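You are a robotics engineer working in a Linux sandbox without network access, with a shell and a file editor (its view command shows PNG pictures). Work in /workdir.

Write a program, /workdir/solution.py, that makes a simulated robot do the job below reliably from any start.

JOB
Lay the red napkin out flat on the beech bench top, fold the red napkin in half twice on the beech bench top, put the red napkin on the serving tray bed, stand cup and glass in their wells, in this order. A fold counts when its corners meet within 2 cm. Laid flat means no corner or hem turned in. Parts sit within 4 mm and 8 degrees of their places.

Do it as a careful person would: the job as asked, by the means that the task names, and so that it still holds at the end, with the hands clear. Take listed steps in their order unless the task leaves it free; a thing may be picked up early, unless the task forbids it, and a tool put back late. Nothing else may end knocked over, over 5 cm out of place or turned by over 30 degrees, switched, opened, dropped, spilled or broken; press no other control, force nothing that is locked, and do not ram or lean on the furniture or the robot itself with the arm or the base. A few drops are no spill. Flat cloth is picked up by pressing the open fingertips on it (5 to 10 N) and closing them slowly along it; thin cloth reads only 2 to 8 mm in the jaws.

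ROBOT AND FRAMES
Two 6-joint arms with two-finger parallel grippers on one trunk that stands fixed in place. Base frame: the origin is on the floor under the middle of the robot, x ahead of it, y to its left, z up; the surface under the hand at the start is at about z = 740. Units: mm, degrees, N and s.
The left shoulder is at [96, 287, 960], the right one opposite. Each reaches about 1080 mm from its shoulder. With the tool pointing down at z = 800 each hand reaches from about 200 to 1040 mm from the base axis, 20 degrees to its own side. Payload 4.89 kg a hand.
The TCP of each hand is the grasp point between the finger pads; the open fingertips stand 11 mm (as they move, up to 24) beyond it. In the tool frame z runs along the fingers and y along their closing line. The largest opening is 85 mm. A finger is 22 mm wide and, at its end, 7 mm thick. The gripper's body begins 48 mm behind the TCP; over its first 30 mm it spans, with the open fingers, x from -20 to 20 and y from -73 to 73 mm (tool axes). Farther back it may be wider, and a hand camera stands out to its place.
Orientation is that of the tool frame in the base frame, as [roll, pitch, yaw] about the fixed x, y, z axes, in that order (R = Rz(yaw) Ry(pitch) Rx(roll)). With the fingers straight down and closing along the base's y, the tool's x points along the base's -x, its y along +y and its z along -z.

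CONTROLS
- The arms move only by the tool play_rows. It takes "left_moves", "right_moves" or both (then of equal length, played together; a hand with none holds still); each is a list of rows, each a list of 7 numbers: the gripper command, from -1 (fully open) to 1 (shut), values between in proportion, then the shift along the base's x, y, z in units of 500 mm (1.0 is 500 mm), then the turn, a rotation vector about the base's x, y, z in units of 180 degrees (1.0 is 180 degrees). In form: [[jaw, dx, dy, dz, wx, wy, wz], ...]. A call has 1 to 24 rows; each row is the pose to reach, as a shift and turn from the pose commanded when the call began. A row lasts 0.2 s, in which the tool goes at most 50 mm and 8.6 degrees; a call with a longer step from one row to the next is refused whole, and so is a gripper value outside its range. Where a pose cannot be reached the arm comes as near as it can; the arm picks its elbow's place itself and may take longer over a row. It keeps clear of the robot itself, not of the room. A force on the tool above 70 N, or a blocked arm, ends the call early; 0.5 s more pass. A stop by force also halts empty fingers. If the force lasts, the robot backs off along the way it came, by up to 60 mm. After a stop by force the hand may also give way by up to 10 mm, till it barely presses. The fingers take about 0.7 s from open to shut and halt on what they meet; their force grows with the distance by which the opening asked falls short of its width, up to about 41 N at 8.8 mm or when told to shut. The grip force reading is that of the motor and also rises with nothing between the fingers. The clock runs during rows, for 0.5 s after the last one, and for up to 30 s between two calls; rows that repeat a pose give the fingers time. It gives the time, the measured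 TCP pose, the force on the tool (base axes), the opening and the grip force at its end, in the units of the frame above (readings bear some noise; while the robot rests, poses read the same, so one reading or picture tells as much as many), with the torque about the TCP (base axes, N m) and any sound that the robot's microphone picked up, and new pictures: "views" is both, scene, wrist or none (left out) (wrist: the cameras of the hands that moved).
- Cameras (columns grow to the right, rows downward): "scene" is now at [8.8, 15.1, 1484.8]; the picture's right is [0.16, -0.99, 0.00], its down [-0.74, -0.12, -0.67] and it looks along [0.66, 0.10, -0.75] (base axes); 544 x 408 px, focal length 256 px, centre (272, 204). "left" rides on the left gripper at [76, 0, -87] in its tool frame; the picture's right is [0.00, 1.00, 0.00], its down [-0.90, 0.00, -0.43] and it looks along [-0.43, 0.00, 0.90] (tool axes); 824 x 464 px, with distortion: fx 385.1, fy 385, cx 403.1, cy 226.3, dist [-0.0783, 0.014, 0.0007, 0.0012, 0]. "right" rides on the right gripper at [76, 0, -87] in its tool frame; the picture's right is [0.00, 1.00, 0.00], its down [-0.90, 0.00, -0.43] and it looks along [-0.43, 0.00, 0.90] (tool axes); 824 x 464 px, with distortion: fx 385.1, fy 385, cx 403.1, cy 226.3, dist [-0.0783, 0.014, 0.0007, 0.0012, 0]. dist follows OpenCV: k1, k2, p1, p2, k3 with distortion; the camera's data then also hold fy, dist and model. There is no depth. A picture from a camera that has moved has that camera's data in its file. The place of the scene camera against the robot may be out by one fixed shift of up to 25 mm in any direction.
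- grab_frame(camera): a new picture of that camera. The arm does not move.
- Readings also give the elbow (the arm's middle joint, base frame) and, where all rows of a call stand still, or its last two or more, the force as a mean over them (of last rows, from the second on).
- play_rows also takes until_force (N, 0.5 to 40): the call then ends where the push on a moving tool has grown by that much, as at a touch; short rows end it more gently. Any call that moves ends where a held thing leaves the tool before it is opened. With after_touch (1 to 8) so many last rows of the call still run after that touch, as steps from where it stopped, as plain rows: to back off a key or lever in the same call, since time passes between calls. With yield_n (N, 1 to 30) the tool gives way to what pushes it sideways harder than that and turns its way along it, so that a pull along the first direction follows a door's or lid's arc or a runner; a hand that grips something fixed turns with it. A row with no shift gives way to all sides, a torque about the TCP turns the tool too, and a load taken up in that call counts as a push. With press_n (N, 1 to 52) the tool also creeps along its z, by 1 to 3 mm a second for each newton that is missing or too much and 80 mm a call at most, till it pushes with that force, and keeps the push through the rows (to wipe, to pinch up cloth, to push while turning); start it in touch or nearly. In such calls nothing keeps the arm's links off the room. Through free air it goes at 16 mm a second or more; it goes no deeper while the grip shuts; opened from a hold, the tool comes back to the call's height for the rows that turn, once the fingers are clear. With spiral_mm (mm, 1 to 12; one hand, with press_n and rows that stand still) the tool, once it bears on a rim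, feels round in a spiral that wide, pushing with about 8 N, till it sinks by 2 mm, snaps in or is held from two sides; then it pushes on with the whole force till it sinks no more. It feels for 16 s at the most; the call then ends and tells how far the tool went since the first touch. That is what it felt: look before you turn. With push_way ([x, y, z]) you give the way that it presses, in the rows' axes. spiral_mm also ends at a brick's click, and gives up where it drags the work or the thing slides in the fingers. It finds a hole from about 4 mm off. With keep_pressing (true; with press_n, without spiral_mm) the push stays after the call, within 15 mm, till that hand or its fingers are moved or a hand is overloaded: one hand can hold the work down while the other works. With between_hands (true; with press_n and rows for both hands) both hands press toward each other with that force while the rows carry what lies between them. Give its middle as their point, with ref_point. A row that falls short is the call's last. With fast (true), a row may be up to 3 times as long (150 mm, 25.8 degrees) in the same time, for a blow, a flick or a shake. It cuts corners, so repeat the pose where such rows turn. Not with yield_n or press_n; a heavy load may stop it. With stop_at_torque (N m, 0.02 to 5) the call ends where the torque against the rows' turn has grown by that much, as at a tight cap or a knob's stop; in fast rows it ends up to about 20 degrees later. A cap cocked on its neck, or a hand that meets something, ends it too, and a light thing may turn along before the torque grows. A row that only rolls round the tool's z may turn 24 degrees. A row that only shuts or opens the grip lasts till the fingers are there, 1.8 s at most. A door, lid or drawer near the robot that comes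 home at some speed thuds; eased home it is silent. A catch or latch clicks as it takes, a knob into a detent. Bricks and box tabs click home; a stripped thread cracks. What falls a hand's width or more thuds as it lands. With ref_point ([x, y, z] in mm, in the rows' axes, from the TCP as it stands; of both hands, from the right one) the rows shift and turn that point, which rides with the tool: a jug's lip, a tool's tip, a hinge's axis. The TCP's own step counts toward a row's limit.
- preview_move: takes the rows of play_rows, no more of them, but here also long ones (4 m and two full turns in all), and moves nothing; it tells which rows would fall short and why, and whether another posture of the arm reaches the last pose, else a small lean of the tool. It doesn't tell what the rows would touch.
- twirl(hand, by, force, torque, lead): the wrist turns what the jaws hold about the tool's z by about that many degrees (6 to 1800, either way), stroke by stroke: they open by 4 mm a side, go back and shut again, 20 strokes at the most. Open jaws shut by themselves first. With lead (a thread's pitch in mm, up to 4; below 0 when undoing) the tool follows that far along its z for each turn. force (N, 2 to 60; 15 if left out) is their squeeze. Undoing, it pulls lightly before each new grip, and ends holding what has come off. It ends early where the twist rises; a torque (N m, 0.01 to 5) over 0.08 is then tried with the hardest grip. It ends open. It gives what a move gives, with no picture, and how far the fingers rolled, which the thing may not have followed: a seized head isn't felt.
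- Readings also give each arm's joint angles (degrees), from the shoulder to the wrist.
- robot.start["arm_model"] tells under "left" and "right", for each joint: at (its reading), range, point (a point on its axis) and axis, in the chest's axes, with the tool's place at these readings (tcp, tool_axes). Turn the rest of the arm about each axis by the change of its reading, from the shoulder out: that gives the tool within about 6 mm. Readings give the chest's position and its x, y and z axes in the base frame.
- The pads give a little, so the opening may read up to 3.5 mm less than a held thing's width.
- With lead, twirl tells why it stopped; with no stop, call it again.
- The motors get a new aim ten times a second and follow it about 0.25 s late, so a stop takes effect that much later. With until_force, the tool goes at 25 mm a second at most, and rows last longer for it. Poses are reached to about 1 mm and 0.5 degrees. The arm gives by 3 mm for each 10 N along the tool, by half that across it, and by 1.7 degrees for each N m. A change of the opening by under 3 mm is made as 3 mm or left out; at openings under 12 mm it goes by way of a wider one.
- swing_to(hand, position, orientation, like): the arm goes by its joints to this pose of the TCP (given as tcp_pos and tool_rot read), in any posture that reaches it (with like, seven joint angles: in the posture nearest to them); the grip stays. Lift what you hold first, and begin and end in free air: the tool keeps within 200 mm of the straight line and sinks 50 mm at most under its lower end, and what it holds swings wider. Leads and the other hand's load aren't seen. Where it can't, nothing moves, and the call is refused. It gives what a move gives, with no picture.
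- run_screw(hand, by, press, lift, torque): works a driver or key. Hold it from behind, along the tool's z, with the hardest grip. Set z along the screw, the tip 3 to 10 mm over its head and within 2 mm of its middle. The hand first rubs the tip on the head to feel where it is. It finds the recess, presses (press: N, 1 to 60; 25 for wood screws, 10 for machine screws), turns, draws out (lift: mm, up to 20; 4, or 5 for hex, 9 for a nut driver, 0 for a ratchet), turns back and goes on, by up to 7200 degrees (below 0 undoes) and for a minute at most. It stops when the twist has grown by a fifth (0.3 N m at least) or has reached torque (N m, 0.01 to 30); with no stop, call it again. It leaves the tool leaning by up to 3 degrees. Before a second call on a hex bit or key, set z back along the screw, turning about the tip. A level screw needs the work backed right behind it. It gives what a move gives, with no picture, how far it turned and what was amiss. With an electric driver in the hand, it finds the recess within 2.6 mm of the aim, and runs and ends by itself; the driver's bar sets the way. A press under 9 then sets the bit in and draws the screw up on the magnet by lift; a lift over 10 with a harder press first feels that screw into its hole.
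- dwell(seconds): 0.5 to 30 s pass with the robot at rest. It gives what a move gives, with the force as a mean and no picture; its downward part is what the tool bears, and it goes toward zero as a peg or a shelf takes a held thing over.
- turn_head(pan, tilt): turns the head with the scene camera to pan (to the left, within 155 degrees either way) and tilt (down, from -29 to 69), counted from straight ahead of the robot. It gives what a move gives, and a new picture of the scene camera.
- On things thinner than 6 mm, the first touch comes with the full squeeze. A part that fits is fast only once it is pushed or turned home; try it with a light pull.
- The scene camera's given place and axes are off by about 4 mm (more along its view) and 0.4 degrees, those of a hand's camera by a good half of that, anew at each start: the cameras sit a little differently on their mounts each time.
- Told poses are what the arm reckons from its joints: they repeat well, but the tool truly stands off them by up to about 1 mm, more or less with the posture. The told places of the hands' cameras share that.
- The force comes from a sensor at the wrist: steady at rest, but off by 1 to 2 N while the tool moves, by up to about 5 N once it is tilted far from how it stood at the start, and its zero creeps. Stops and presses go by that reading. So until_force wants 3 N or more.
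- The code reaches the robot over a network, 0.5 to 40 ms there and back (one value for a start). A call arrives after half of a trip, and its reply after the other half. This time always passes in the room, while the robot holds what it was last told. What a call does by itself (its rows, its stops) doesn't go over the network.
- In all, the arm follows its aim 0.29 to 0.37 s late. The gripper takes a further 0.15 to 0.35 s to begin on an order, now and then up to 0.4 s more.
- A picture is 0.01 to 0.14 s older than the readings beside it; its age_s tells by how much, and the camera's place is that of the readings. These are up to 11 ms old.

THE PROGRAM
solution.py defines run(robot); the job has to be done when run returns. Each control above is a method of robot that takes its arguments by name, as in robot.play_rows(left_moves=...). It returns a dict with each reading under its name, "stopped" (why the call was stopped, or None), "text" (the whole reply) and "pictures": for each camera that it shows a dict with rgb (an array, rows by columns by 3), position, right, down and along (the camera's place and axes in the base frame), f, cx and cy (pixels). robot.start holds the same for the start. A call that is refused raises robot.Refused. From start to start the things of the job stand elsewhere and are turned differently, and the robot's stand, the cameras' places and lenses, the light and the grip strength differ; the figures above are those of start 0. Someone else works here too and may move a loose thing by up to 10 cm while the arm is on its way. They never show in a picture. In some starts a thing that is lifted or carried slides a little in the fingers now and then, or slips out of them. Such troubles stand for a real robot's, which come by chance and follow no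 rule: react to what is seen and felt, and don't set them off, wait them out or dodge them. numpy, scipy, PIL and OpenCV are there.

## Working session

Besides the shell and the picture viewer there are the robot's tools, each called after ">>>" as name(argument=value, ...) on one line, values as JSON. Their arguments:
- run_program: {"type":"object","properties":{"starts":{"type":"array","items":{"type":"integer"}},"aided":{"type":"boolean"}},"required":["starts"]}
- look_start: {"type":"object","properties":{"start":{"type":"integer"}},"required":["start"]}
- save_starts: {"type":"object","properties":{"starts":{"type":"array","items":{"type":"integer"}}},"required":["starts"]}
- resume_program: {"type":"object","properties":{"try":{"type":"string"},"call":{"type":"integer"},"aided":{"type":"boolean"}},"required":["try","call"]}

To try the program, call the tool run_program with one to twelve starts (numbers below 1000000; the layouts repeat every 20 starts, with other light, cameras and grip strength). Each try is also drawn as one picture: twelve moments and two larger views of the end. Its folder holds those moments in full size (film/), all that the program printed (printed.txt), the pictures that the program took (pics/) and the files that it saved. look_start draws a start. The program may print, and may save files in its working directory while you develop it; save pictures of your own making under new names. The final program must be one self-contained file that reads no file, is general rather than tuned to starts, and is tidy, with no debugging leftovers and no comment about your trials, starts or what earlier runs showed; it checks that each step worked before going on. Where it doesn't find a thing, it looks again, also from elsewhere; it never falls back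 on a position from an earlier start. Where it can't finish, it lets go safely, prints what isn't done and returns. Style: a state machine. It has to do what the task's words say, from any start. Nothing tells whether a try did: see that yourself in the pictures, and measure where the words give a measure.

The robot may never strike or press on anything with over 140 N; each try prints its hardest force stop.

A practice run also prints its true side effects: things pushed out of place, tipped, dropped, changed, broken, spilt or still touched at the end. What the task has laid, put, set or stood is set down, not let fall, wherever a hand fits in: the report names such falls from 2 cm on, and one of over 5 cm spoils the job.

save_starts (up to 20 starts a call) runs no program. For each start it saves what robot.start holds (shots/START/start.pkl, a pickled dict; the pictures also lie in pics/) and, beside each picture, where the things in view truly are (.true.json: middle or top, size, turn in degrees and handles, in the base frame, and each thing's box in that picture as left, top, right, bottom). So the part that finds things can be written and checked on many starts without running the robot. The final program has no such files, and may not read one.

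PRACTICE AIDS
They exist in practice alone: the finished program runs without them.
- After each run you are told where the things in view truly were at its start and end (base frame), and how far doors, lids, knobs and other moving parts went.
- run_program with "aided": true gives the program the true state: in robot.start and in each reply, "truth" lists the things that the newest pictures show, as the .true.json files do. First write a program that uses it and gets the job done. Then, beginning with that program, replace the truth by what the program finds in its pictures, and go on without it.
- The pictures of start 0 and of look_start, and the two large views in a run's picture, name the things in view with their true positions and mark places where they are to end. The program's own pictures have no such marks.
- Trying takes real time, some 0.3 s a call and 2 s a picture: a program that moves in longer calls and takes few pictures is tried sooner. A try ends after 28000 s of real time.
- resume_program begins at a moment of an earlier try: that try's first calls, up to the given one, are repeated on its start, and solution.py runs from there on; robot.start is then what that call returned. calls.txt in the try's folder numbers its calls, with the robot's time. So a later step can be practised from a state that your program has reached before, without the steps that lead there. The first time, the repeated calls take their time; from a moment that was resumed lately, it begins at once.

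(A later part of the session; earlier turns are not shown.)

```bash
cd /workdir; cat src/a_motion.py
```

```text
import collections
import contextlib
import itertools

import cv2
import numpy as np
from scipy import ndimage, optimize
from scipy.spatial.distance import cdist
from scipy.spatial.transform import Rotation

HANDS = ("left", "right")
SIDE = {"left": 1, "right": -1}
BENCH_Z = 740.0
TIP = 24.0          # from the TCP to the ends of the shut fingers
OPEN = 85.0
NAPKIN = 350.0      # the length of its hems
HOVER = 60.0        # from where the fingers come down on cloth
UP = np.array([0.0, 0.0, 1.0])


class Setback(Exception):
    """A step did not work; the state machine looks again and decides anew."""


# ------------------------------------------------------------------ geometry

def unit(v):
    v = np.asarray(v, float)
    return v / max(np.linalg.norm(v), 1e-9)


def norm(v):
    return float(np.linalg.norm(v))


def bearing(v):
    return float(np.degrees(np.arctan2(v[1], v[0])))


def heading(degrees):
    return np.array([np.cos(np.radians(degrees)), np.sin(np.radians(degrees))])


def left_of(v):
    return np.array([-v[1], v[0]])


def wrap(degrees, period=360.0):
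    return (degrees + period / 2) % period - period / 2


def other(hand):
    return HANDS[hand == "left"]


def pose(xy, height, yaw, lean=(0.0, 0.0)):
    """A hand's pose: where the shut fingertips are (height over the bench), the way its
    camera faces (the jaws close across it), and the degrees the fingertips swing along x and y."""
    return np.array([xy[0], xy[1], BENCH_Z + height, yaw, lean[0], lean[1]], float)


def shifted(p, xy=(0.0, 0.0), up=0.0):
    return p + [xy[0], xy[1], up, 0, 0, 0]


def at_height(p, height):
    return shifted(p, up=BENCH_Z + height - p[2])


def height_of(p):
    return p[2] - BENCH_Z


def middle_of(poses):
    return np.mean([p[:2] for p in poses.values()], axis=0)


def turned(v, degrees):
    c, s = heading(degrees)
    return c * v + s * left_of(v)


def tool_axes(p):
    c, s = heading(p[3])
    upright = np.array([[-c, -s, 0.0], [-s, c, 0.0], [0.0, 0.0, -1.0]])
    return cv2.Rodrigues(np.radians([p[5], -p[4], 0.0]))[0] @ upright


# ------------------------------------------------------------------ the arms' shape

class Arm:
    """Where the links of one arm stand for a pose of its hand."""
    UPPER, FORE, OFFSET, WRIST, TOOL = 425.0, 392.0, 134.0, 100.0, 242.0
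    SILL_Z, SILL_DEPTH = 960.0, 65.0
    walls = np.array([np.inf, np.inf])      # behind the bench and to its left, once it has been seen

    def __init__(self, hand, p):
        self.side, self.p, self.axes = SIDE[hand], p, tool_axes(p)
        self.base = self.base_of(hand)
        z = self.axes[:, 2]
        self.wrist = p[:3] - (TIP + self.TOOL) * z
        out = (self.wrist - self.base)[:2]
        self.azimuth = bearing(out) + self.side * np.degrees(
            np.arcsin(min(1.0, self.OFFSET / norm(out))))
        c, s = heading(self.azimuth)
        self.ahead, self.across = np.array([c, s, 0.0]), np.array([-s, c, 0.0])
        self.knuckle = unit([-z[2] * c, -z[2] * s, z[0] * c + z[1] * s])
        end = self.wrist - self.WRIST * self.knuckle - self.base
        self.span = np.array([end @ self.ahead, end[2]])
        roll = bearing([-self.axes[:, 0] @ self.knuckle, self.axes[:, 1] @ -self.knuckle])
        self.roll = p[3] - self.azimuth + wrap(roll - p[3] + self.azimuth)

    @staticmethod
    def base_of(hand):
        return np.array([60.0, 420.0 * SIDE[hand], 960.0])

    def spare_reach(self):
        return min(self.UPPER + self.FORE - 8 - norm(self.span), self.span[0] - 190)

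    def is_possible(self):
        x, y, z = self.axes[2]
        lowest = min(80 * x - 125 * z - 20 * abs(y) - 32, -80 * z - 52 * abs(y) - 20)
        return (self.spare_reach() >= 0 and abs(self.roll) <= 171 and height_of(self.p) + lowest > 16
                and self.clears_walls())

    def clears_walls(self):
        if np.all(self.wrist[:2] < self.walls - 330):
            return True
        centres, radii = self.spheres()
        room = self.walls - centres[:, :2] - radii[:, None]
        room[np.abs(centres[:, 2] - self.SILL_Z) < radii + 45, 1] -= self.SILL_DEPTH
        return room.min() > 15

    def spheres(self):
        """Centres and radii of balls that together cover the forearm, wrist, gripper and camera."""
        x, y, z = self.axes.T
        d = min(norm(self.span), self.UPPER + self.FORE)
        rise = bearing(self.span) + np.degrees(np.arccos(np.clip(
            (d * d + self.UPPER ** 2 - self.FORE ** 2) / (2 * d * self.UPPER), -1, 1)))
        c, s = heading(rise)
        elbow = self.base + self.UPPER * (c * self.ahead + s * UP)
        inward = -self.side * self.across
        end = self.base + self.span[0] * self.ahead + self.span[1] * UP
        joint, tip = end + self.OFFSET * inward, self.p[:3]
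        rods = [(elbow, elbow + 150 * inward, 60, 4), (elbow, end, 46, 10),
                (end - 25 * inward, joint, 44, 5), (joint - 25 * self.knuckle, self.wrist, 44, 4),
                (self.wrist - 25 * z, tip - 115 * z, 44, 6),
                (tip - 80 * z - 52 * y, tip - 80 * z + 52 * y, 24, 4),
                (tip - 40 * z - 35 * y, tip - 40 * z + 35 * y, 18, 3),
                (tip - 125 * z + 80 * x - 20 * y, tip - 125 * z + 80 * x + 20 * y, 32, 2)]
        centres = [a + (b - a) * np.linspace(0, 1, n)[:, None] for a, b, _, n in rods]
        return np.vstack(centres), np.concatenate([[r] * n for _, _, r, n in rods])


def clearance(left, right):
    (a, ra), (b, rb) = Arm("left", left).spheres(), Arm("right", right).spheres()
    return float((cdist(a, b) - ra[:, None] - rb).min())


def room_beside(hand, p, poses):
    """The clearance between the arms with this hand at p and the other one where poses has it."""
    return clearance(**{**poses, hand: p})


def within_reach(hand, p, most=40.0):
    """The pose itself, or with the fingers swung outward as far as the arm needs to get there."""
    outward = np.r_[0, 0, 0, 0, unit(p[:2] - Arm.base_of(hand)[:2])]
    for swing in np.arange(0.0, most + 1, 4.0):
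        if Arm(hand, p + swing * outward).spare_reach() >= 6:
            return p + swing * outward
    return p


def nearest_yaw(hand, p, period=360.0, prefer=None):
    """The same grip, turned by whole periods so that the wrist stays within its range."""
    middle = Arm(hand, p).azimuth
    yaws = [y for y in p[3] + period * np.arange(-8, 9) if abs(y - middle) <= 162]
    prefer = middle if prefer is None else prefer
    q = p.copy()
    q[3] = min(yaws, key=lambda y: abs(y - prefer)) if yaws else middle + wrap(p[3] - middle)
    return q


def looking_down(xy, height, yaw, back=12.0):
    """The pose that holds the hand's camera at this height over xy, with the fingers swung back out of its view."""
    p = pose(xy, height, yaw, -back * heading(yaw))
    p[:3] -= tool_axes(p) @ [76.0, 0.0, -87.0 - TIP]
    return p


# ------------------------------------------------------------------ moving

class Hands:
    """Moves both hands along straight legs, after checking reach and the room between the arms."""
    ROOM, TRAVEL_HEIGHT = 15.0, 120.0
    REST = {h: pose((430, 480 * SIDE[h]), 320, 0) for h in HANDS}

    def __init__(self, robot):
        self.robot, self.reading = robot, dict(robot.start)
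        self.jaw = {h: min(self.gap(h), OPEN) if self.gap(h) > 12 else 0.0 for h in HANDS}
        self.holding = {h: None for h in HANDS}
        self.mounting = {h: np.zeros(4) for h in HANDS}

    def call(self, control, **arguments):
        try:
            reply = getattr(self.robot, control)(**arguments)
        except self.robot.Refused as refusal:
            raise Setback(f"refused: {refusal}") from None
        self.reading.update(reply)
        return reply

    def gap(self, hand):
        return self.reading[hand + "_finger_gap"]

    def force(self, hand):
        return np.array(self.reading[hand + "_force"], float)

    def pose(self, hand):
        axes = Rotation.from_euler("xyz", self.reading[hand + "_tool_rot"], degrees=True).as_matrix()
        z = axes[:, 2]
        lean = unit(z[:2]) * np.degrees(np.arccos(np.clip(-z[2], -1, 1)))
        upright = cv2.Rodrigues(np.radians([-lean[1], lean[0], 0.0]))[0] @ axes
        p = np.r_[self.reading[hand + "_tcp_pos"] + TIP * z, bearing(-upright[:, 0]), lean]
        arm = Arm(hand, p)
        p[3] += wrap(arm.roll) - arm.roll
        return p

    def poses(self):
        return {h: self.pose(h) for h in HANDS}

    def picture(self, hand):
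        picture = Picture(self.call("grab_frame", camera=hand)["pictures"][hand], self.mounting[hand])
        picture.hide_fingers(self.gap(hand))
        picture.hide_arm(Arm(other(hand), self.pose(other(hand))))
        return picture

    @staticmethod
    def rows(start, ways, step):
        """For each hand the poses, row by row, that lead from start through its waypoints."""
        rows, last = {h: [] for h in ways}, dict(start)
        for goals in zip(*ways.values()):
            changes = {h: goal - last[h] for h, goal in zip(ways, goals)}
            count = int(np.ceil(max(max((norm(c[:3]) + 0.42 * norm(c[4:])) / step,
                                        (abs(c[3]) + norm(c[4:])) / 7.5, 1) for c in changes.values())))
            for h, change in changes.items():
                rows[h] += [last[h] + change * k / count for k in range(1, count + 1)]
                last[h] = rows[h][-1]
        return rows

    @classmethod
    def is_free(cls, start, ways, step=45.0):
        rows = cls.rows(start, ways, step)
        least = min(cls.ROOM, clearance(start["left"], start["right"]) - 1)
        for poses in zip(*rows.values()):
            now = {**start, **dict(zip(rows, poses))}
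            if not all(Arm(h, now[h]).is_possible() for h in rows):
                return False
            if clearance(now["left"], now["right"]) < least:
                return False
        return True

    def play(self, rows, gaps, **options):
        """Plays rows of poses and openings; tells whether a touch ended them."""
        total = len(next(iter(rows.values())))
        for first in range(0, total, 24):
            moves = {}
            for h in rows:
                now = self.pose(h)
                axes = tool_axes(now)
                moves[h + "_moves"] = []
                for p, gap in zip(rows[h][first:first + 24], gaps[h][first:first + 24]):
                    goal = tool_axes(p)
                    shift = (p[:3] - TIP * goal[:, 2]) - (now[:3] - TIP * axes[:, 2])
                    turn = Rotation.from_matrix(goal @ axes.T).as_rotvec()
                    moves[h + "_moves"].append([1 - 2 * gap / OPEN, *shift / 500, *turn / np.pi])
                    self.jaw[h] = gap
            reply = self.call("play_rows", **moves, **options)
            if reply["stopped"] and "until_force" in options:
                return True
            if reply["stopped"]:
                raise Setback(f"stopped: {reply['stopped']}")
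            if any(norm(self.pose(h)[:2] - rows[h][:first + 24][-1][:2]) > 15 for h in rows):
                raise Setback("a hand fell short of its aim")
        return False

    def move(self, ways, step=42.0, gap=None, **options):
        """Takes each hand named in ways through its list of poses."""
        start = self.poses()
        if not self.is_free(start, ways):
            log('NOT FREE', start, ways)  #dev
            raise Setback("the way is out of reach or too near the other arm")
        rows = self.rows(start, ways, step)
        gaps = {h: [self.jaw[h] if gap is None else gap] * len(rows[h]) for h in rows}
        return self.play(rows, gaps, **options)

    def overhead(self, hand, first, last, bend):
        """Up, across and down; with a bend, the arm swings round at its first or its last reach."""
        ends = [at_height(p, max(height_of(p), self.TRAVEL_HEIGHT)) for p in (first, last)]
        if bend is not None:
            base, via = Arm.base_of(hand)[:2], np.mean(ends, axis=0)
            via[:2] = base + norm(ends[bend][:2] - base) * unit(ends[1 - bend][:2] - base)
            ends.insert(1, via)
        return [within_reach(hand, p) for p in ends] + [last]

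    def route(self, goals, start=None):
        """The moves that take empty hands to their goals, high over the bench; None if there are none."""
        start = start or self.poses()
        idle = {h: self.REST[h] for h in HANDS if h not in goals and not self.holding[h]}
        rests = {h: self.REST[h] for h in goals}
        singly = [{h: goal} for h, goal in goals.items()]
        orders = [[goals], [{**goals, **idle}], [idle, goals], singly, singly[::-1],
                  [{**rests, **idle}, goals], [rests, *singly], [rests, *singly[::-1]]]
        for bend, order in itertools.product((None, 0, 1), orders):
            now, moves = dict(start), []
            for stage in filter(None, order):
                moves.append({h: self.overhead(h, now[h], goal, bend) for h, goal in stage.items()})
                if not self.is_free(now, moves[-1]):
                    break
                now.update(stage)
            else:
                return moves
        return None

    def travel(self, goals, gap=OPEN):
        moves = self.route(goals)
        if moves is None:
            log('NO ROUTE', self.poses(), goals)  #dev
            raise Setback("no free way for the hands")
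        for ways in moves:
            self.move(ways, step=48.0, gap=gap)

    def grip(self, hands, openings, **options):
        """Runs the jaws through these openings where the hands stand."""
        return self.play({h: [self.pose(h)] * len(openings) for h in hands},
                         {h: list(openings) for h in hands}, **options)
```

```bash
cd /workdir; cat src/c_plan.py
```

```text
# ------------------------------------------------------------------ planning

class Layout:
    """What stands where on the bench."""

    def __init__(self, bench, tray, vessels):
        self.bench, self.tray, self.vessels = bench, tray, vessels

    def room(self, xy, bare=True):
        """How far the points keep from the bench's edges, the vessels and, if bare, the tray."""
        rooms = [self.bench.depth(xy)]
        rooms += [np.linalg.norm(xy - v.xy, axis=-1) - 110 for v in self.vessels]
        return np.min(rooms + [self.tray.distance(xy)] * bare, axis=0)

    def level(self, xy):
        return Tray.HEIGHT if self.tray.distance(np.asarray(xy[:2])) < 25 else 0.0

    def workplace(self):
        """The middle of the free square, big enough for the open napkin, that suits both hands best."""
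        centres = self.bench.grid(10.0).points()
        square = Grid.around((0, 0), 210, 35).points().reshape(-1, 2) + 17.5
        cover = centres[:, :, None] + square * (NAPKIN / 385)
        room = np.minimum(self.bench.depth(cover), self.tray.distance(cover) - 20).min(-1)
        cost = np.linalg.norm(centres - (600, 0), axis=-1) + 20 * np.maximum(25 - room, 0)
        return centres[np.unravel_index(np.argmin(cost), cost.shape)]


class Lay:
    """A way to lay hanging cloth down: the hands sink while they draw it forward.

    path holds (distance forward, height, backward tilt of the fingers), from the hanging pose on;
    the trailing edge comes to lie at the distance tail. A neat lay needs bare bench throughout
    and keeps the grips as they are; a rough one needs it only under the trailing edge."""

    def __init__(self, path, tail, width, neat, lift=((0, 100),)):
        self.path, self.tail, self.width, self.neat, self.lift = path, tail, width, neat, lift
        self.half = (path[-1][0] - tail) / 2

    def room(self, layout, centre, forward, span):
        lengthwise, crosswise = np.mgrid[-1:1:9j, -1:1:9j].reshape(2, -1, 1)
        half_width = np.where(lengthwise > 0.5, max(self.width, span), self.width) / 2
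        points = centre + lengthwise * (self.half + 12) * forward + crosswise * half_width * left_of(forward)
        bare = points if self.neat else points[lengthwise[:, 0] < -0.4]
        return min(layout.room(points, bare=False).min(), layout.room(bare).min())

    def laying(self, grips, centre, forward, turn):
        """For each hand the poses from the hanging one to the last."""
        ways = {}
        for h, p in grips.items():
            origin = centre - (self.half + self.tail) * forward + turned(p[:2] - middle_of(grips), turn)
            ways[h] = [within_reach(h, pose(origin + s * forward, z, p[3] + turn, -tilt * forward))
                       for s, z, tilt in self.path]
            if not self.neat:
                for q in ways[h]:
                    q[3] = np.clip(q[3], *Arm(h, q).azimuth + np.array([-150, 150]))
        return ways

    def lifting(self, grips, hanging, forward, turn):
        """The poses that raise the cloth and carry it, with the hands' distance kept, to where it hangs."""
        count = 1 + int(abs(turn) / 15) * (len(grips) - 1)
        ways = {}
        for h, p in grips.items():
            ways[h] = [within_reach(h, at_height(shifted(p, s * turned(forward, -turn)), z)) for s, z in self.lift]
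            first, last = ways[h][-1], hanging[h]
            arm_first, arm_last = p[:2] - middle_of(grips), last[:2] - middle_of(hanging)
            for t in np.arange(1, count + 1) / count:
                bow = turned((1 - t) * arm_first + t * turned(arm_last, -turn), t * turn)
                bow -= (1 - t) * arm_first + t * arm_last
                ways[h].append(within_reach(h, shifted(first + t * (last - first), bow)))
        return ways

    def plan(self, layout, grips, start, forwards, preferred, check=None):
        """The best free place and direction, or None. forwards are the directions in which the cloth
        may be laid as it is held now, and preferred those that are liked for it in the end."""
        options, workplace = [], layout.workplace()
        span = np.ptp([p[:2] for p in grips.values()], axis=0)
        for angle in np.arange(-180, 180, 15.0):
            forward = heading(angle)
            turn = min((wrap(angle - now) for now in forwards), key=abs) if forwards else 0.0
            for offset in Grid.around((15, 15), 135, 30).points().reshape(-1, 2):
                room = self.room(layout, workplace + offset, forward, norm(span))
                if room > 5:
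                    cost = (min(abs(wrap(angle - liked)) for liked in preferred) / 30 + norm(offset) / 100
                            + abs(turn) / 120 + max(25 - room, 0) / 25)
                    options.append([cost, workplace + offset, forward, turn])
        options = sorted(options, key=lambda option: option[0])[:250]
        for option in options:
            option.append(self.laying(grips, *option[1:]))
            swings = [norm(p[4:] + tilt * option[2]) for way in option[4].values()
                      for p, (_, _, tilt) in zip(way, self.path)]
            option[0] += max(swings) / (8 if self.neat else 20)
        for _, centre, forward, turn, laying in sorted(options, key=lambda option: option[0]):
            ends = {h: way[-1] for h, way in laying.items()}
            if not all(Arm(h, way[k]).is_possible() for h, way in laying.items() for k in (0, -1)):
                continue
            if check and not check(centre, forward, ends):
                continue
            lifting = self.lifting(grips, {h: way[0] for h, way in laying.items()}, forward, turn)
            if Hands.is_free(start, {h: lifting[h] + laying[h] for h in grips}, step=70.0):
                return LayPlan(lifting, laying, centre, forward)
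        return None


LayPlan = collections.namedtuple("LayPlan", "lifting laying centre forward")

FROM_ONE_POINT = Lay(((0, 505, 0), (450, 70, 0), (490, 30, 0)), tail=25, width=120, neat=False)
FROM_A_SLANT = Lay(((0, 365, 0), (330, 45, 0), (365, 25, 0)), tail=60, width=150, neat=False)
FROM_TWO_CORNERS = Lay(((0, 375, 0), (25, 335, 0), (335, 30, 0), (375, 10, 0)), tail=35, width=350, neat=False)
FROM_A_HEM = Lay(((0, 365, 0), (25, 328, 0), (333, 30, 0), (368, 6, 0)), tail=35, width=355, neat=True)
FIRST_FOLD = Lay(((0, 215, 0), (30, 190, 0), (100, 140, 10), (205, 28, 20), (230, 10, 20)),
                 tail=55, width=355, neat=True, lift=((0, 100), (0, 215)))
SECOND_FOLD = Lay(((0, 205, 15), (30, 190, 15), (130, 135, 15), (240, 28, 25), (265, 10, 25)),
                  tail=80, width=190, neat=True, lift=((0, 100), (50, 205)))


def grip_at(hand, xy, yaw, prefer=None):
    """A pose with both fingertips on the bench, leaning along the jaws if the reach needs it; or None."""
    for swing in (0, 8, -8, 16, -16, 24, -24):
        p = nearest_yaw(hand, pose(xy, 0, yaw, swing * heading(yaw)), prefer=prefer)
        if all(Arm(hand, at_height(p, z)).is_possible() for z in (0, HOVER)) and Arm(hand, p).spare_reach() > 5:
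            return p
    return None


def pairs_of_grips(a, b):
    """The ways in which the hands can stand at these two points, their jaws closing across the line between."""
    options = []
    for left, right in ((a, b), (b, a)):
        inward = bearing(right - left)
        for turns in itertools.product((0, 180), repeat=2):
            grips = {"left": grip_at("left", left, inward + turns[0]),
                     "right": grip_at("right", right, inward + 180 + turns[1])}
            if all(p is not None for p in grips.values()) and clearance(*grips.values()) > Hands.ROOM + 3:
                cost = (sum(norm(p[4:]) for p in grips.values()) / 8 + sum(turns) / 400
                        + (right[1] - left[1]) / 300 + max(60 - clearance(*grips.values()), 0) / 60)
                options.append((cost, grips))
    return [grips for _, grips in sorted(options, key=lambda option: option[0])]


def way_between(a, b, allowed):
    """The shortest way from a to b, straight or with one bend, all of whose points are allowed; or None."""
    bends = np.vstack([(a + b) / 2, Grid((280, -500), (1000, 900), 25).points().reshape(-1, 2)])
    shares = np.linspace(0, 1, 30)[:, None, None]
    legs = np.concatenate([a + shares * (bends - a), bends + shares * (b - bends)])
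    lengths = np.linalg.norm(bends - a, axis=1) + np.linalg.norm(bends - b, axis=1)
    lengths[~allowed(legs).all(0)] = np.inf
    return legs[:, np.argmin(lengths)] if np.isfinite(lengths.min()) else None


def tow_ways(layout, grip, centre):
    """Ways for the fingers that draw the folded napkin by one corner onto the tray's bed, best first.
    The napkin follows like a trailer, so each is a curve that ends along one of the bed's diagonals."""
    reach, facing = norm(grip - centre), unit(grip - centre)
    t = np.linspace(0, 1, 40)[:, None]
    weights = np.hstack([(1 - t) ** 3, 3 * t * (1 - t) ** 2, 3 * t * t * (1 - t), t ** 3])
    options = []
    for angle, first, last in itertools.product((45, 135, 225, 315), (80, 160, 300), (150, 250, 400, 550)):
        arriving, behind = heading(layout.tray.yaw + angle), 0.25 * reach
        a, b = centre - behind * facing, layout.tray.at(Tray.BED) - (behind + 40) * arriving
        track = np.vstack([weights @ [a, a + first * facing, b - last * arriving, b],
                           b + np.outer([20, 40], arriving)])
        steps = np.gradient(track, axis=0)
        lengths = np.linalg.norm(steps, axis=1)
        angles = np.unwrap(np.arctan2(steps[:, 1], steps[:, 0]))
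        angles[0] += np.radians(wrap(bearing(facing) - np.degrees(angles[0])))
        ahead = np.c_[np.cos(angles), np.sin(angles)]
        fingers = track + (behind + reach) * ahead
        sharpest = np.max(np.abs(np.gradient(angles)) / lengths)
        room = min(layout.room(track + behind * ahead, bare=False).min() - 70,
                   layout.room(fingers, bare=False).min())
        if room > 0 and sharpest < 1 / 25:
            options.append((lengths.sum() + 30000 * sharpest, fingers, np.degrees(angles - angles[0])))
    return [option[1:] for option in sorted(options, key=lambda option: option[0])]
```

```bash
cd /workdir; cat src/d_skills.py
```

```text
# ------------------------------------------------------------------ skills

class Worker:
    """What the robot can do with its eyes and hands; each skill checks its result or raises a Setback."""

    def __init__(self, robot):
        self.hands = Hands(robot)
        self.cup, self.glass = Cup(), Glass()
        self.layout = self.napkin_xy = None
        self.laid_toward, self.doubted = np.zeros(2), False

    # --- looking

    def view(self, xy, height, hands=HANDS[::-1]):
        """A picture of xy from this height, taken by the free hand that gets most easily straight over it."""
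        poses, options = self.hands.poses(), []
        stances = [(0, 0, 12), (0, 0, 0), (0, 0, 24), (12, 0, 0), (24, 0, -12), (36, 0, -24),
                   (0, 20, 12), (0, -20, 12), (12, 30, 0), (12, -30, 0)]
        for h in (h for h in hands if not self.hands.holding[h]):
            for yaw, (ahead, aside, back) in itertools.product(np.arange(-180, 180, 30), stances):
                over = xy - height * turned(np.tan(np.radians([ahead, aside])), yaw)
                p = nearest_yaw(h, looking_down(over, height, yaw, back), prefer=poses[h][3])
                if Arm(h, p).is_possible() and (not self.hands.holding[other(h)] or room_beside(h, p, poses) > 25):
                    cost = (norm(p[:3] - poses[h][:3]) + 5 * abs(p[3] - poses[h][3]) + 400 * hands.index(h)
                            + 20 * abs(back + ahead - 12) + 50 * np.hypot(ahead, aside))
                    options.append((cost, h, p))
        for _, h, p in sorted(options, key=lambda option: option[0])[:40]:
            if self.hands.route({h: p}) is not None:
                self.hands.travel({h: p})
                return self.hands.picture(h)
        raise Setback("no place to look from")

    def see_napkin(self, around=None, height=430.0, cell=1.5):
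        """The napkin's whole outline, from as many pictures as that takes."""
        aim = centre = self.napkin_xy if around is None else around
        pictures = []
        for _ in range(4):
            pictures.append(self.view(aim, height))
            cloth = Cloth(pictures, self.layout.bench, Grid.around(centre, 380, 3.0))
            centre, unseen = cloth.centre, cloth.unseen_edge()
            if len(unseen) < 3:
                self.napkin_xy = centre
                low, high = cloth.outline.min(0) - 60, cloth.outline.max(0) + 60
                return Cloth(pictures, self.layout.bench, Grid(low, high, cell))
            aim = unseen[np.argmin(cdist(unseen, unseen).sum(1))]
            aim = aim + 40 * unit(aim - centre)
        raise Setback("the napkin's outline was not seen all round")

    def see_tail(self, plan, lay):
        """The trailing part of the cloth that was just laid."""
        aim = plan.centre - (lay.half - 70) * plan.forward
        picture = self.view(aim, 430.0)
        return Cloth([picture], self.layout.bench, Grid.around(aim, 330, 2.0))

    def locate(self, vessel, hands=HANDS[::-1]):
        xy = vessel.trace(self.view(vessel.xy, vessel.floor + vessel.height + 200, hands), vessel.xy)
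        if xy is None:
            vessel.xy = None
            raise Setback(f"the {vessel.name} is not where it was")
        vessel.xy = xy

    def locate_tray(self):
        """Looks down into the empty wells and brings the tray's place up to date."""
        tray, vessels = self.layout.tray, [v for v in self.layout.vessels if v.floor == 0]
        local = np.array([v.well for v in vessels])
        picture = self.view(tray.at(local.mean(0)), 250.0, ["left"])
        found = [v.trace_well(picture, tray.at(v.well)) for v in vessels]
        if any(xy is None for xy in found) or abs(norm(found[0] - found[-1]) - norm(local[0] - local[-1])) > 4:
            raise Setback("the tray is not where it was")
        yaw = bearing(found[0] - found[1]) - bearing(local[0] - local[1]) if len(found) > 1 else tray.yaw
        self.layout.tray = Tray(np.mean(found, axis=0) - turned(local.mean(0), yaw), yaw)
        log('tray', self.layout.tray.centre, round(yaw, 1), found)  #dev

    def calibrate(self, hand, xy, level, trace):
        """Finds how the camera sits on its mount, from a circle seen from opposite sides at two heights."""
        heights = (level + 190, level + 340)
        for yaw in Arm(hand, pose(xy, 0, 0)).azimuth + np.array([-90, -70, -110, -50, -130]):
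            poses = [looking_down(xy, z, yaw + turn) for z, turn in zip(heights + heights[::-1], (0, 0, 180, 180))]
            if all(Arm(hand, p).is_possible() for p in poses):
                break
        terms, found = [], []
        for p in poses:
            self.hands.travel({hand: p})
            self.hands.call("dwell", seconds=0.5)
            picture = self.hands.picture(hand)
            centre = trace(picture, xy)
            if centre is None:
                raise Setback("a round mark was lost from view")
            across, distance = picture.axes[:2, :2].T, picture.origin[2] - BENCH_Z - level
            terms.append(np.c_[np.eye(2), -across, -across * distance])
            found.append(centre)
        solution, *_ = np.linalg.lstsq(np.vstack(terms), np.hstack(found), rcond=None)
        misfit = np.abs(np.vstack(terms) @ solution - np.hstack(found)).max()
        log('calibrated', hand, solution[:4], solution[4:] * 57.3, 'misfit', round(misfit, 2))  #dev
        if misfit > 1.5:
            raise Setback("a round mark moved while it was measured")
        self.hands.mounting[hand] = self.hands.mounting[hand] + solution[2:]
        return solution[:2]

    # --- cup and glass

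    def vessel_grips(self, hand, vessel):
        """Upright grips round the rim, clear of the handle and of the other vessel, best first."""
        neighbour = self.cup if vessel is self.glass else self.glass
        apart, options = neighbour.xy - vessel.xy, []
        for yaw in np.arange(-180, 180, 15.0):
            p = nearest_yaw(hand, pose(vessel.xy, vessel.floor + vessel.height - 28, yaw))
            off_handle = 0 if vessel.handle is None else abs(wrap(yaw - vessel.handle, 180))
            fingers = np.outer([-60, 60], heading(yaw + 90))
            room = np.linalg.norm(fingers - apart, axis=1).min()
            arms = [Arm(hand, at_height(p, z)) for z in (height_of(p), Hands.TRAVEL_HEIGHT)]
            if off_handle < 45 and room > 55 and arms[1].spare_reach() > 4 and all(a.is_possible() for a in arms):
                cost = off_handle / 30 + max(110 - room, 0) / 20 + abs(p[3] - Arm(hand, p).azimuth) / 90
                options.append((cost, p))
        return [p for _, p in sorted(options, key=lambda option: option[0])]

    def carry_way(self, hand, vessel, goal, napkin):
        """Points from the vessel to the goal that keep on the bench, clear of the other vessel and,
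        unless it lies on the tray and there is no way round, of the napkin."""
        neighbour = self.cup if vessel is self.glass else self.glass
        off_cloth = napkin.grid.depth(~napkin.mask, border=False)

        def rooms(xy):
            reach = np.linalg.norm(xy - Arm.base_of(hand)[:2], axis=-1)
            return np.array([np.minimum(self.layout.bench.depth(xy) - 45, Arm.walls[1] - 195 - xy[..., 1]),
                             reach - 300, 880 - reach,
                             np.linalg.norm(xy - neighbour.xy, axis=-1) - 115,
                             napkin.grid.sample(off_cloth, xy, outside=999) - 65])

        least = np.minimum(rooms(np.array([vessel.xy, goal])).min(1) - 3, 0)
        for count in (5, 4)[:1 + int(self.layout.tray.distance(napkin.centre) < 0)]:
            way = way_between(vessel.xy, goal, lambda xy: (rooms(xy) >= least[:, None, None])[:count].all(0))
            if way is not None and np.linalg.norm(np.diff(way, axis=0), axis=1).sum() < norm(goal - vessel.xy) + 300:
                return way
        return None

    def parking_way(self, hand, vessel, napkin):
        """A way for the left hand to a free spot off the workplace, or for the right hand to hand it over."""
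        layout, workplace = self.layout, self.layout.workplace()
        neighbour = self.cup if vessel is self.glass else self.glass
        spots = layout.bench.grid(30.0).points().reshape(-1, 2)
        free = ((layout.bench.depth(spots) > 50) & (spots[:, 1] < Arm.walls[1] - 195) & (layout.tray.distance(spots) > 70)
                & (np.linalg.norm(spots - neighbour.xy, axis=1) > 135) & (cdist(spots, napkin.outline).min(1) > 90))
        for h in {hand, "left"}:
            free &= np.abs(np.linalg.norm(spots - Arm.base_of(h)[:2], axis=1) - 575) < 225
        cost = np.linalg.norm(spots - vessel.xy, axis=1)
        if hand == "left":
            bed, well = layout.tray.at(Tray.BED), layout.tray.at(vessel.well)
            to_well = np.linspace(spots, well, 12)
            cost = (np.linalg.norm(spots - well, axis=1)
                    + 2 * np.maximum(190 - np.linalg.norm(to_well - bed, axis=-1), 0).max(0)
                    + 3 * np.maximum(300 - cdist(spots, np.linspace(workplace, bed, 12)).min(1), 0)
                    + 4 * np.maximum(500 - np.linalg.norm(spots - workplace, axis=1), 0)
                    + 4 * np.maximum(workplace[1] + 380 - spots[:, 1], 0))
        if norm(vessel.xy - Arm.base_of(hand)[:2]) > 850 or not self.vessel_grips(hand, vessel):
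            return None
        ways = (self.carry_way(hand, vessel, spot, napkin) for spot in spots[free][np.argsort(cost[free])[:12]])
        return next((way for way in ways if way is not None), None)

    def move_vessel(self, hand, vessel, way, floor):
        """Carries the vessel, just clear of what is under it, and sets it down on the floor at the way's end."""
        hands, goal = self.hands, way[-1]
        grip = next((p for p in self.vessel_grips(hand, vessel)
                     if hands.route({hand: shifted(p, up=55)}) is not None), None)
        if grip is None:
            raise Setback(f"no grip on the {vessel.name}")
        hands.travel({hand: shifted(grip, up=55)})
        seen = vessel.trace(hands.picture(hand), vessel.xy, strict=False)
        if seen is None or norm(seen - vessel.xy) > 8:
            raise Setback(f"the {vessel.name} has moved")
        if hands.move({hand: [grip]}, step=5.0, until_force=8):
            raise Setback(f"the fingers met the {vessel.name} too early")
        hands.grip([hand], [2 * vessel.radius + 10] * 2 + [2 * vessel.radius - 7] * 4)
        show(hands, 'gripped ' + vessel.name)  #dev
        if abs(hands.gap(hand) - 2 * vessel.radius) > 5.5:
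            raise Setback(f"the {vessel.name} was not gripped")
        hands.holding[hand] = vessel
        standing = height_of(grip) - vessel.floor
        tray = self.layout.tray
        ground = Tray.HEIGHT * (tray.distance(way) < 75) + 14 * (np.linalg.norm(way - tray.at(Tray.BED), axis=1) < 150)
        heights = standing + 10 + ndimage.maximum_filter1d(ground, 3)
        swing = Arm(hand, pose(goal, 0, 0)).azimuth - Arm(hand, grip).azimuth
        swing = np.clip(grip[3], *grip[3] + swing + np.array([-25, 25])) - grip[3]
        poses = [pose(xy, z, grip[3] + swing * t) for xy, z, t in zip(way, heights, np.linspace(0, 1, len(way)))]
        stride = max(1, int(24 / np.linalg.norm(np.diff(way, axis=0), axis=1).max()))
        hands.move({hand: poses[:-1:stride] + poses[-1:]}, step=25.0)
        vessel.xy = goal
        self.set_down(hand, at_height(poses[-1], standing + floor), feel=floor > 0)
        vessel.floor = floor

    def set_down(self, hand, goal, feel=False):
        """Lowers a held vessel until it bears; if that is too early, it feels for the well."""
        hands, vessel = self.hands, self.hands.holding[hand]
        carrying = hands.force(hand)[2]
        for _ in range(4):
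            touched = hands.move({hand: [shifted(goal, up=-4)]}, step=2.5, until_force=4)
            show(hands, f'touched {touched} {hands.pose(hand)[2] - goal[2]:.1f} carrying {carrying}')  #dev
            if not touched or hands.pose(hand)[2] < goal[2] + 1 or hands.force(hand)[2] > carrying + 2.5:
                break
        if feel and hands.pose(hand)[2] > goal[2] + 3:
            hands.grip([hand], [hands.jaw[hand]] * 3, press_n=6, spiral_mm=4)
            show(hands, f'spiralled {hands.pose(hand)[2] - goal[2]:.1f}')  #dev
        hands.holding[hand] = None
        hands.grip([hand], [2 * vessel.radius + 8] * 2 + [OPEN - 5] * 2)
        hands.move({hand: [shifted(hands.pose(hand), up=55)]}, step=20.0)

    # --- cloth

    def pinch(self, grips, opening, force=8.0, expected=None):
        """Presses the open fingertips on the cloth and closes them along it."""
        hands = self.hands
        hands.travel({h: at_height(p, HOVER) for h, p in grips.items()}, gap=opening)
        self.confirm(list(grips)[-1], expected)
        hands.move({h: [at_height(p, 5 + self.layout.level(p))] for h, p in grips.items()}, step=25.0)
        hands.grip(list(grips), [opening] * 5 + list(np.arange(opening - 15, 11, -15)) + [0] * 5, press_n=force)
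        show(hands, 'pinched')  #dev
        for h in grips:
            hands.holding[h] = "napkin"
        self.check_cloth_held()

    def confirm(self, hand, expected):
        """Makes sure, just before touching it, that the napkin still lies as it was seen."""
        self.doubted = expected is not None and not self.doubted and expected.has_moved_in(self.hands.picture(hand))
        if self.doubted:
            raise Setback("the napkin has moved")

    def check_cloth_held(self):
        for h in HANDS:
            if self.hands.holding[h] == "napkin" and self.hands.gap(h) < 0.7:
                self.hands.holding[h] = None
                raise Setback(f"the {h} hand has no cloth")

    def edge_grips(self, hand, xy, closing, poses, room=Hands.ROOM):
        """The grips that close along this direction at xy and keep clear of a hand that holds the cloth."""
        grips = [grip_at(hand, xy, bearing(closing) + turn) for turn in (90, -90)]
        grips = [p for p in grips if p is not None and (other(hand) not in poses or all(
            room_beside(hand, at_height(p, z), poses) > room for z in (0, Hands.TRAVEL_HEIGHT)))]
        return sorted(grips, key=lambda p: abs(p[3] - Arm(hand, p).azimuth) + 5 * norm(p[4:]))

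    def pick(self, hand, places, opening):
        """Pinches the cloth at the first of these places, each with its closing direction, that the hand gets to."""
        holders = {h: p for h, p in self.hands.poses().items() if self.hands.holding[h]}
        for (xy, closing), twist in itertools.product(places, (0, 20, -20)):
            for grip in self.edge_grips(hand, xy, turned(closing, twist), holders):
                if self.hands.route({hand: at_height(grip, HOVER)}) is not None:
                    return self.pinch({hand: grip}, opening)
        raise Setback("no edge of the napkin is within reach")

    def pick_tip_of(self, hand, cloth, tips):
        """Pinches a ridge that runs into a tip: a crease across a corner would keep it turned in."""
        places = []
        for tip in tips:
            hems = [unit(xy - tip) for xy in cloth.beside(tip, 45)]
            if V.get('pick') == 'hem' and abs(hems[0] @ hems[1]) < 0.4:  #dev
                a, b = sorted(hems, key=lambda u: -u @ (self.hands.pose(other(hand))[:2] - tip))  #dev
                places.append((tip + 16 * a + 12 * b, left_of(a)))  #dev
            places.append((tip - 18 * cloth.outward(tip), left_of(cloth.outward(tip))))
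        self.pick(hand, places, 38)

    def sweep(self, corner, outward):
        """Brushes outward over a corner, just clear of flat cloth, so that what stands up is laid down."""
        for h in sorted(HANDS, key=lambda h: norm(corner - Arm.base_of(h)[:2])):
            for grip in self.edge_grips(h, corner + 12 * outward, outward, {}):
                last = at_height(grip, 4 + 0.2 * norm(grip[4:]))
                first = shifted(last, -62 * outward)
                if self.hands.route({h: at_height(first, HOVER)}) is not None:
                    self.hands.travel({h: at_height(first, HOVER)}, gap=0.0)
                    self.hands.move({h: [first]}, step=25.0)
                    self.hands.move({h: [last, at_height(last, 30)]}, step=10.0)
                    return

    def lay(self, plan, taut=None, pause=1.0):
        """Lifts the held cloth till it hangs, draws it out to the width taut and lays it down."""
        hands, laying = self.hands, plan.laying
        hands.move(plan.lifting, step=35.0)
        hands.call("dwell", seconds=pause)
        self.check_cloth_held()
        truth(hands, 'hang')  #dev
        if taut:
            before = hands.poses()
            apart = before["left"][:2] - before["right"][:2]
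            spread = unit(apart) * np.clip(taut - norm(apart), 0, 70) / 2
            if norm(spread) > 1:
                hands.move({h: [within_reach(h, shifted(before[h], SIDE[h] * spread))] for h in HANDS},
                           step=3.0, until_force=3.5)
                show(hands, f'stretched from {norm(apart):.0f} to {norm(hands.pose("left")[:2] - hands.pose("right")[:2]):.0f}')  #dev
                laying = {h: [within_reach(h, shifted(p, hands.pose(h)[:2] - before[h][:2])) for p in way]
                          for h, way in laying.items()}
        hands.move({h: [at_height(p, height_of(p) + self.layout.level(p) * (height_of(p) < 20)) for p in way[1:]]
                    for h, way in laying.items()}, step=25.0)
        self.check_cloth_held()
        self.napkin_xy, self.laid_toward = plan.centre, plan.forward

    def release(self, names, opening=34.0):
        """Opens the fingers and draws them back along themselves."""
        hands = self.hands
        for h in names:
            hands.holding[h] = None
        poses = {h: hands.pose(h) for h in names}
        hands.move({h: [shifted(p, up=6)] * 3 for h, p in poses.items()}, gap=opening)
        hands.move({h: [within_reach(h, p - np.r_[90 * tool_axes(p)[:, 2], 0, 0, 0])] for h, p in poses.items()})

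    def plan_pair(self, lay, ends, preferred, forward=None, check=None):
        """Grips at one of these pairs of points, and a lay that can follow from them."""
        for a, b in ends:
            for grips in pairs_of_grips(a, b)[:4]:
                if self.hands.route({h: at_height(p, HOVER) for h, p in grips.items()}) is None:
                    continue
                forwards = [bearing(a - b) + 90, bearing(a - b) - 90] if forward is None else [forward]
                plan = lay.plan(self.layout, grips, grips, forwards, preferred, check)
                if plan:
                    return grips, plan
        return None, None

    def lay_held(self, lay, picker=None, taut=None):
        """Lays the cloth down roughly, from the points at which it is held, so that the picker gets at its tail."""
        grips = {h: p for h, p in self.hands.poses().items() if self.hands.holding[h]}
        if len(grips) == 1:
            self.hands.travel({other(*grips): Hands.REST[other(*grips)]})
        poses = self.hands.poses()
        line = bearing(poses["left"][:2] - poses["right"][:2])

        def tail_is_free(centre, forward, ends):
            tails = centre - lay.half * forward + np.outer([-50, 50], left_of(forward))
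            return all(self.edge_grips(picker, tail, left_of(forward), ends, 30) for tail in tails)

        for check in [tail_is_free] * bool(picker) + [None]:
            plan = lay.plan(self.layout, grips, poses, [line + 90, line - 90] * (len(grips) - 1),
                            [-20 * SIDE.get(picker, 0)], check)
            if plan:
                log('lay', plan.centre, round(bearing(plan.forward)), check is not None)  #dev
                self.lay(plan, taut)
                truth(self.hands, 'laid')  #dev
                return plan
        raise Setback("no room to lay the napkin down")

    def let_go(self):
        """Sets down whatever is held and lifts the open hands clear."""
        hands = self.hands
        for step in [self.put_vessel_down, self.put_cloth_down] * 3:
            with contextlib.suppress(Setback):
                step()
        hands.holding = {h: None for h in HANDS}
        hands.grip(HANDS, [max(70.0, *hands.jaw.values())] * 3)
        low = {h: p for h, p in hands.poses().items() if height_of(p) < Hands.TRAVEL_HEIGHT - 10}
        if low:
            hands.move({h: [within_reach(h, at_height(p, Hands.TRAVEL_HEIGHT))] for h, p in low.items()}, step=30.0)

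    def put_vessel_down(self):
        for h, held in self.hands.holding.items():
            if isinstance(held, Vessel):
                held.xy = None
                self.set_down(h, at_height(self.hands.pose(h), held.height - 28))

    def put_cloth_down(self):
        hands = self.hands
        poses = {h: p for h, p in hands.poses().items() if hands.holding[h] == "napkin" and height_of(p) > 45}
        for share in (1.0, 0.5, 0.0)[:3 * bool(poses)]:
            inward = share * (self.layout.workplace() - middle_of(poses))
            ways = {h: [within_reach(h, at_height(shifted(p, inward), 25))] for h, p in poses.items()}
            if hands.is_free(hands.poses(), ways):
                return hands.move(ways, step=30.0)
```

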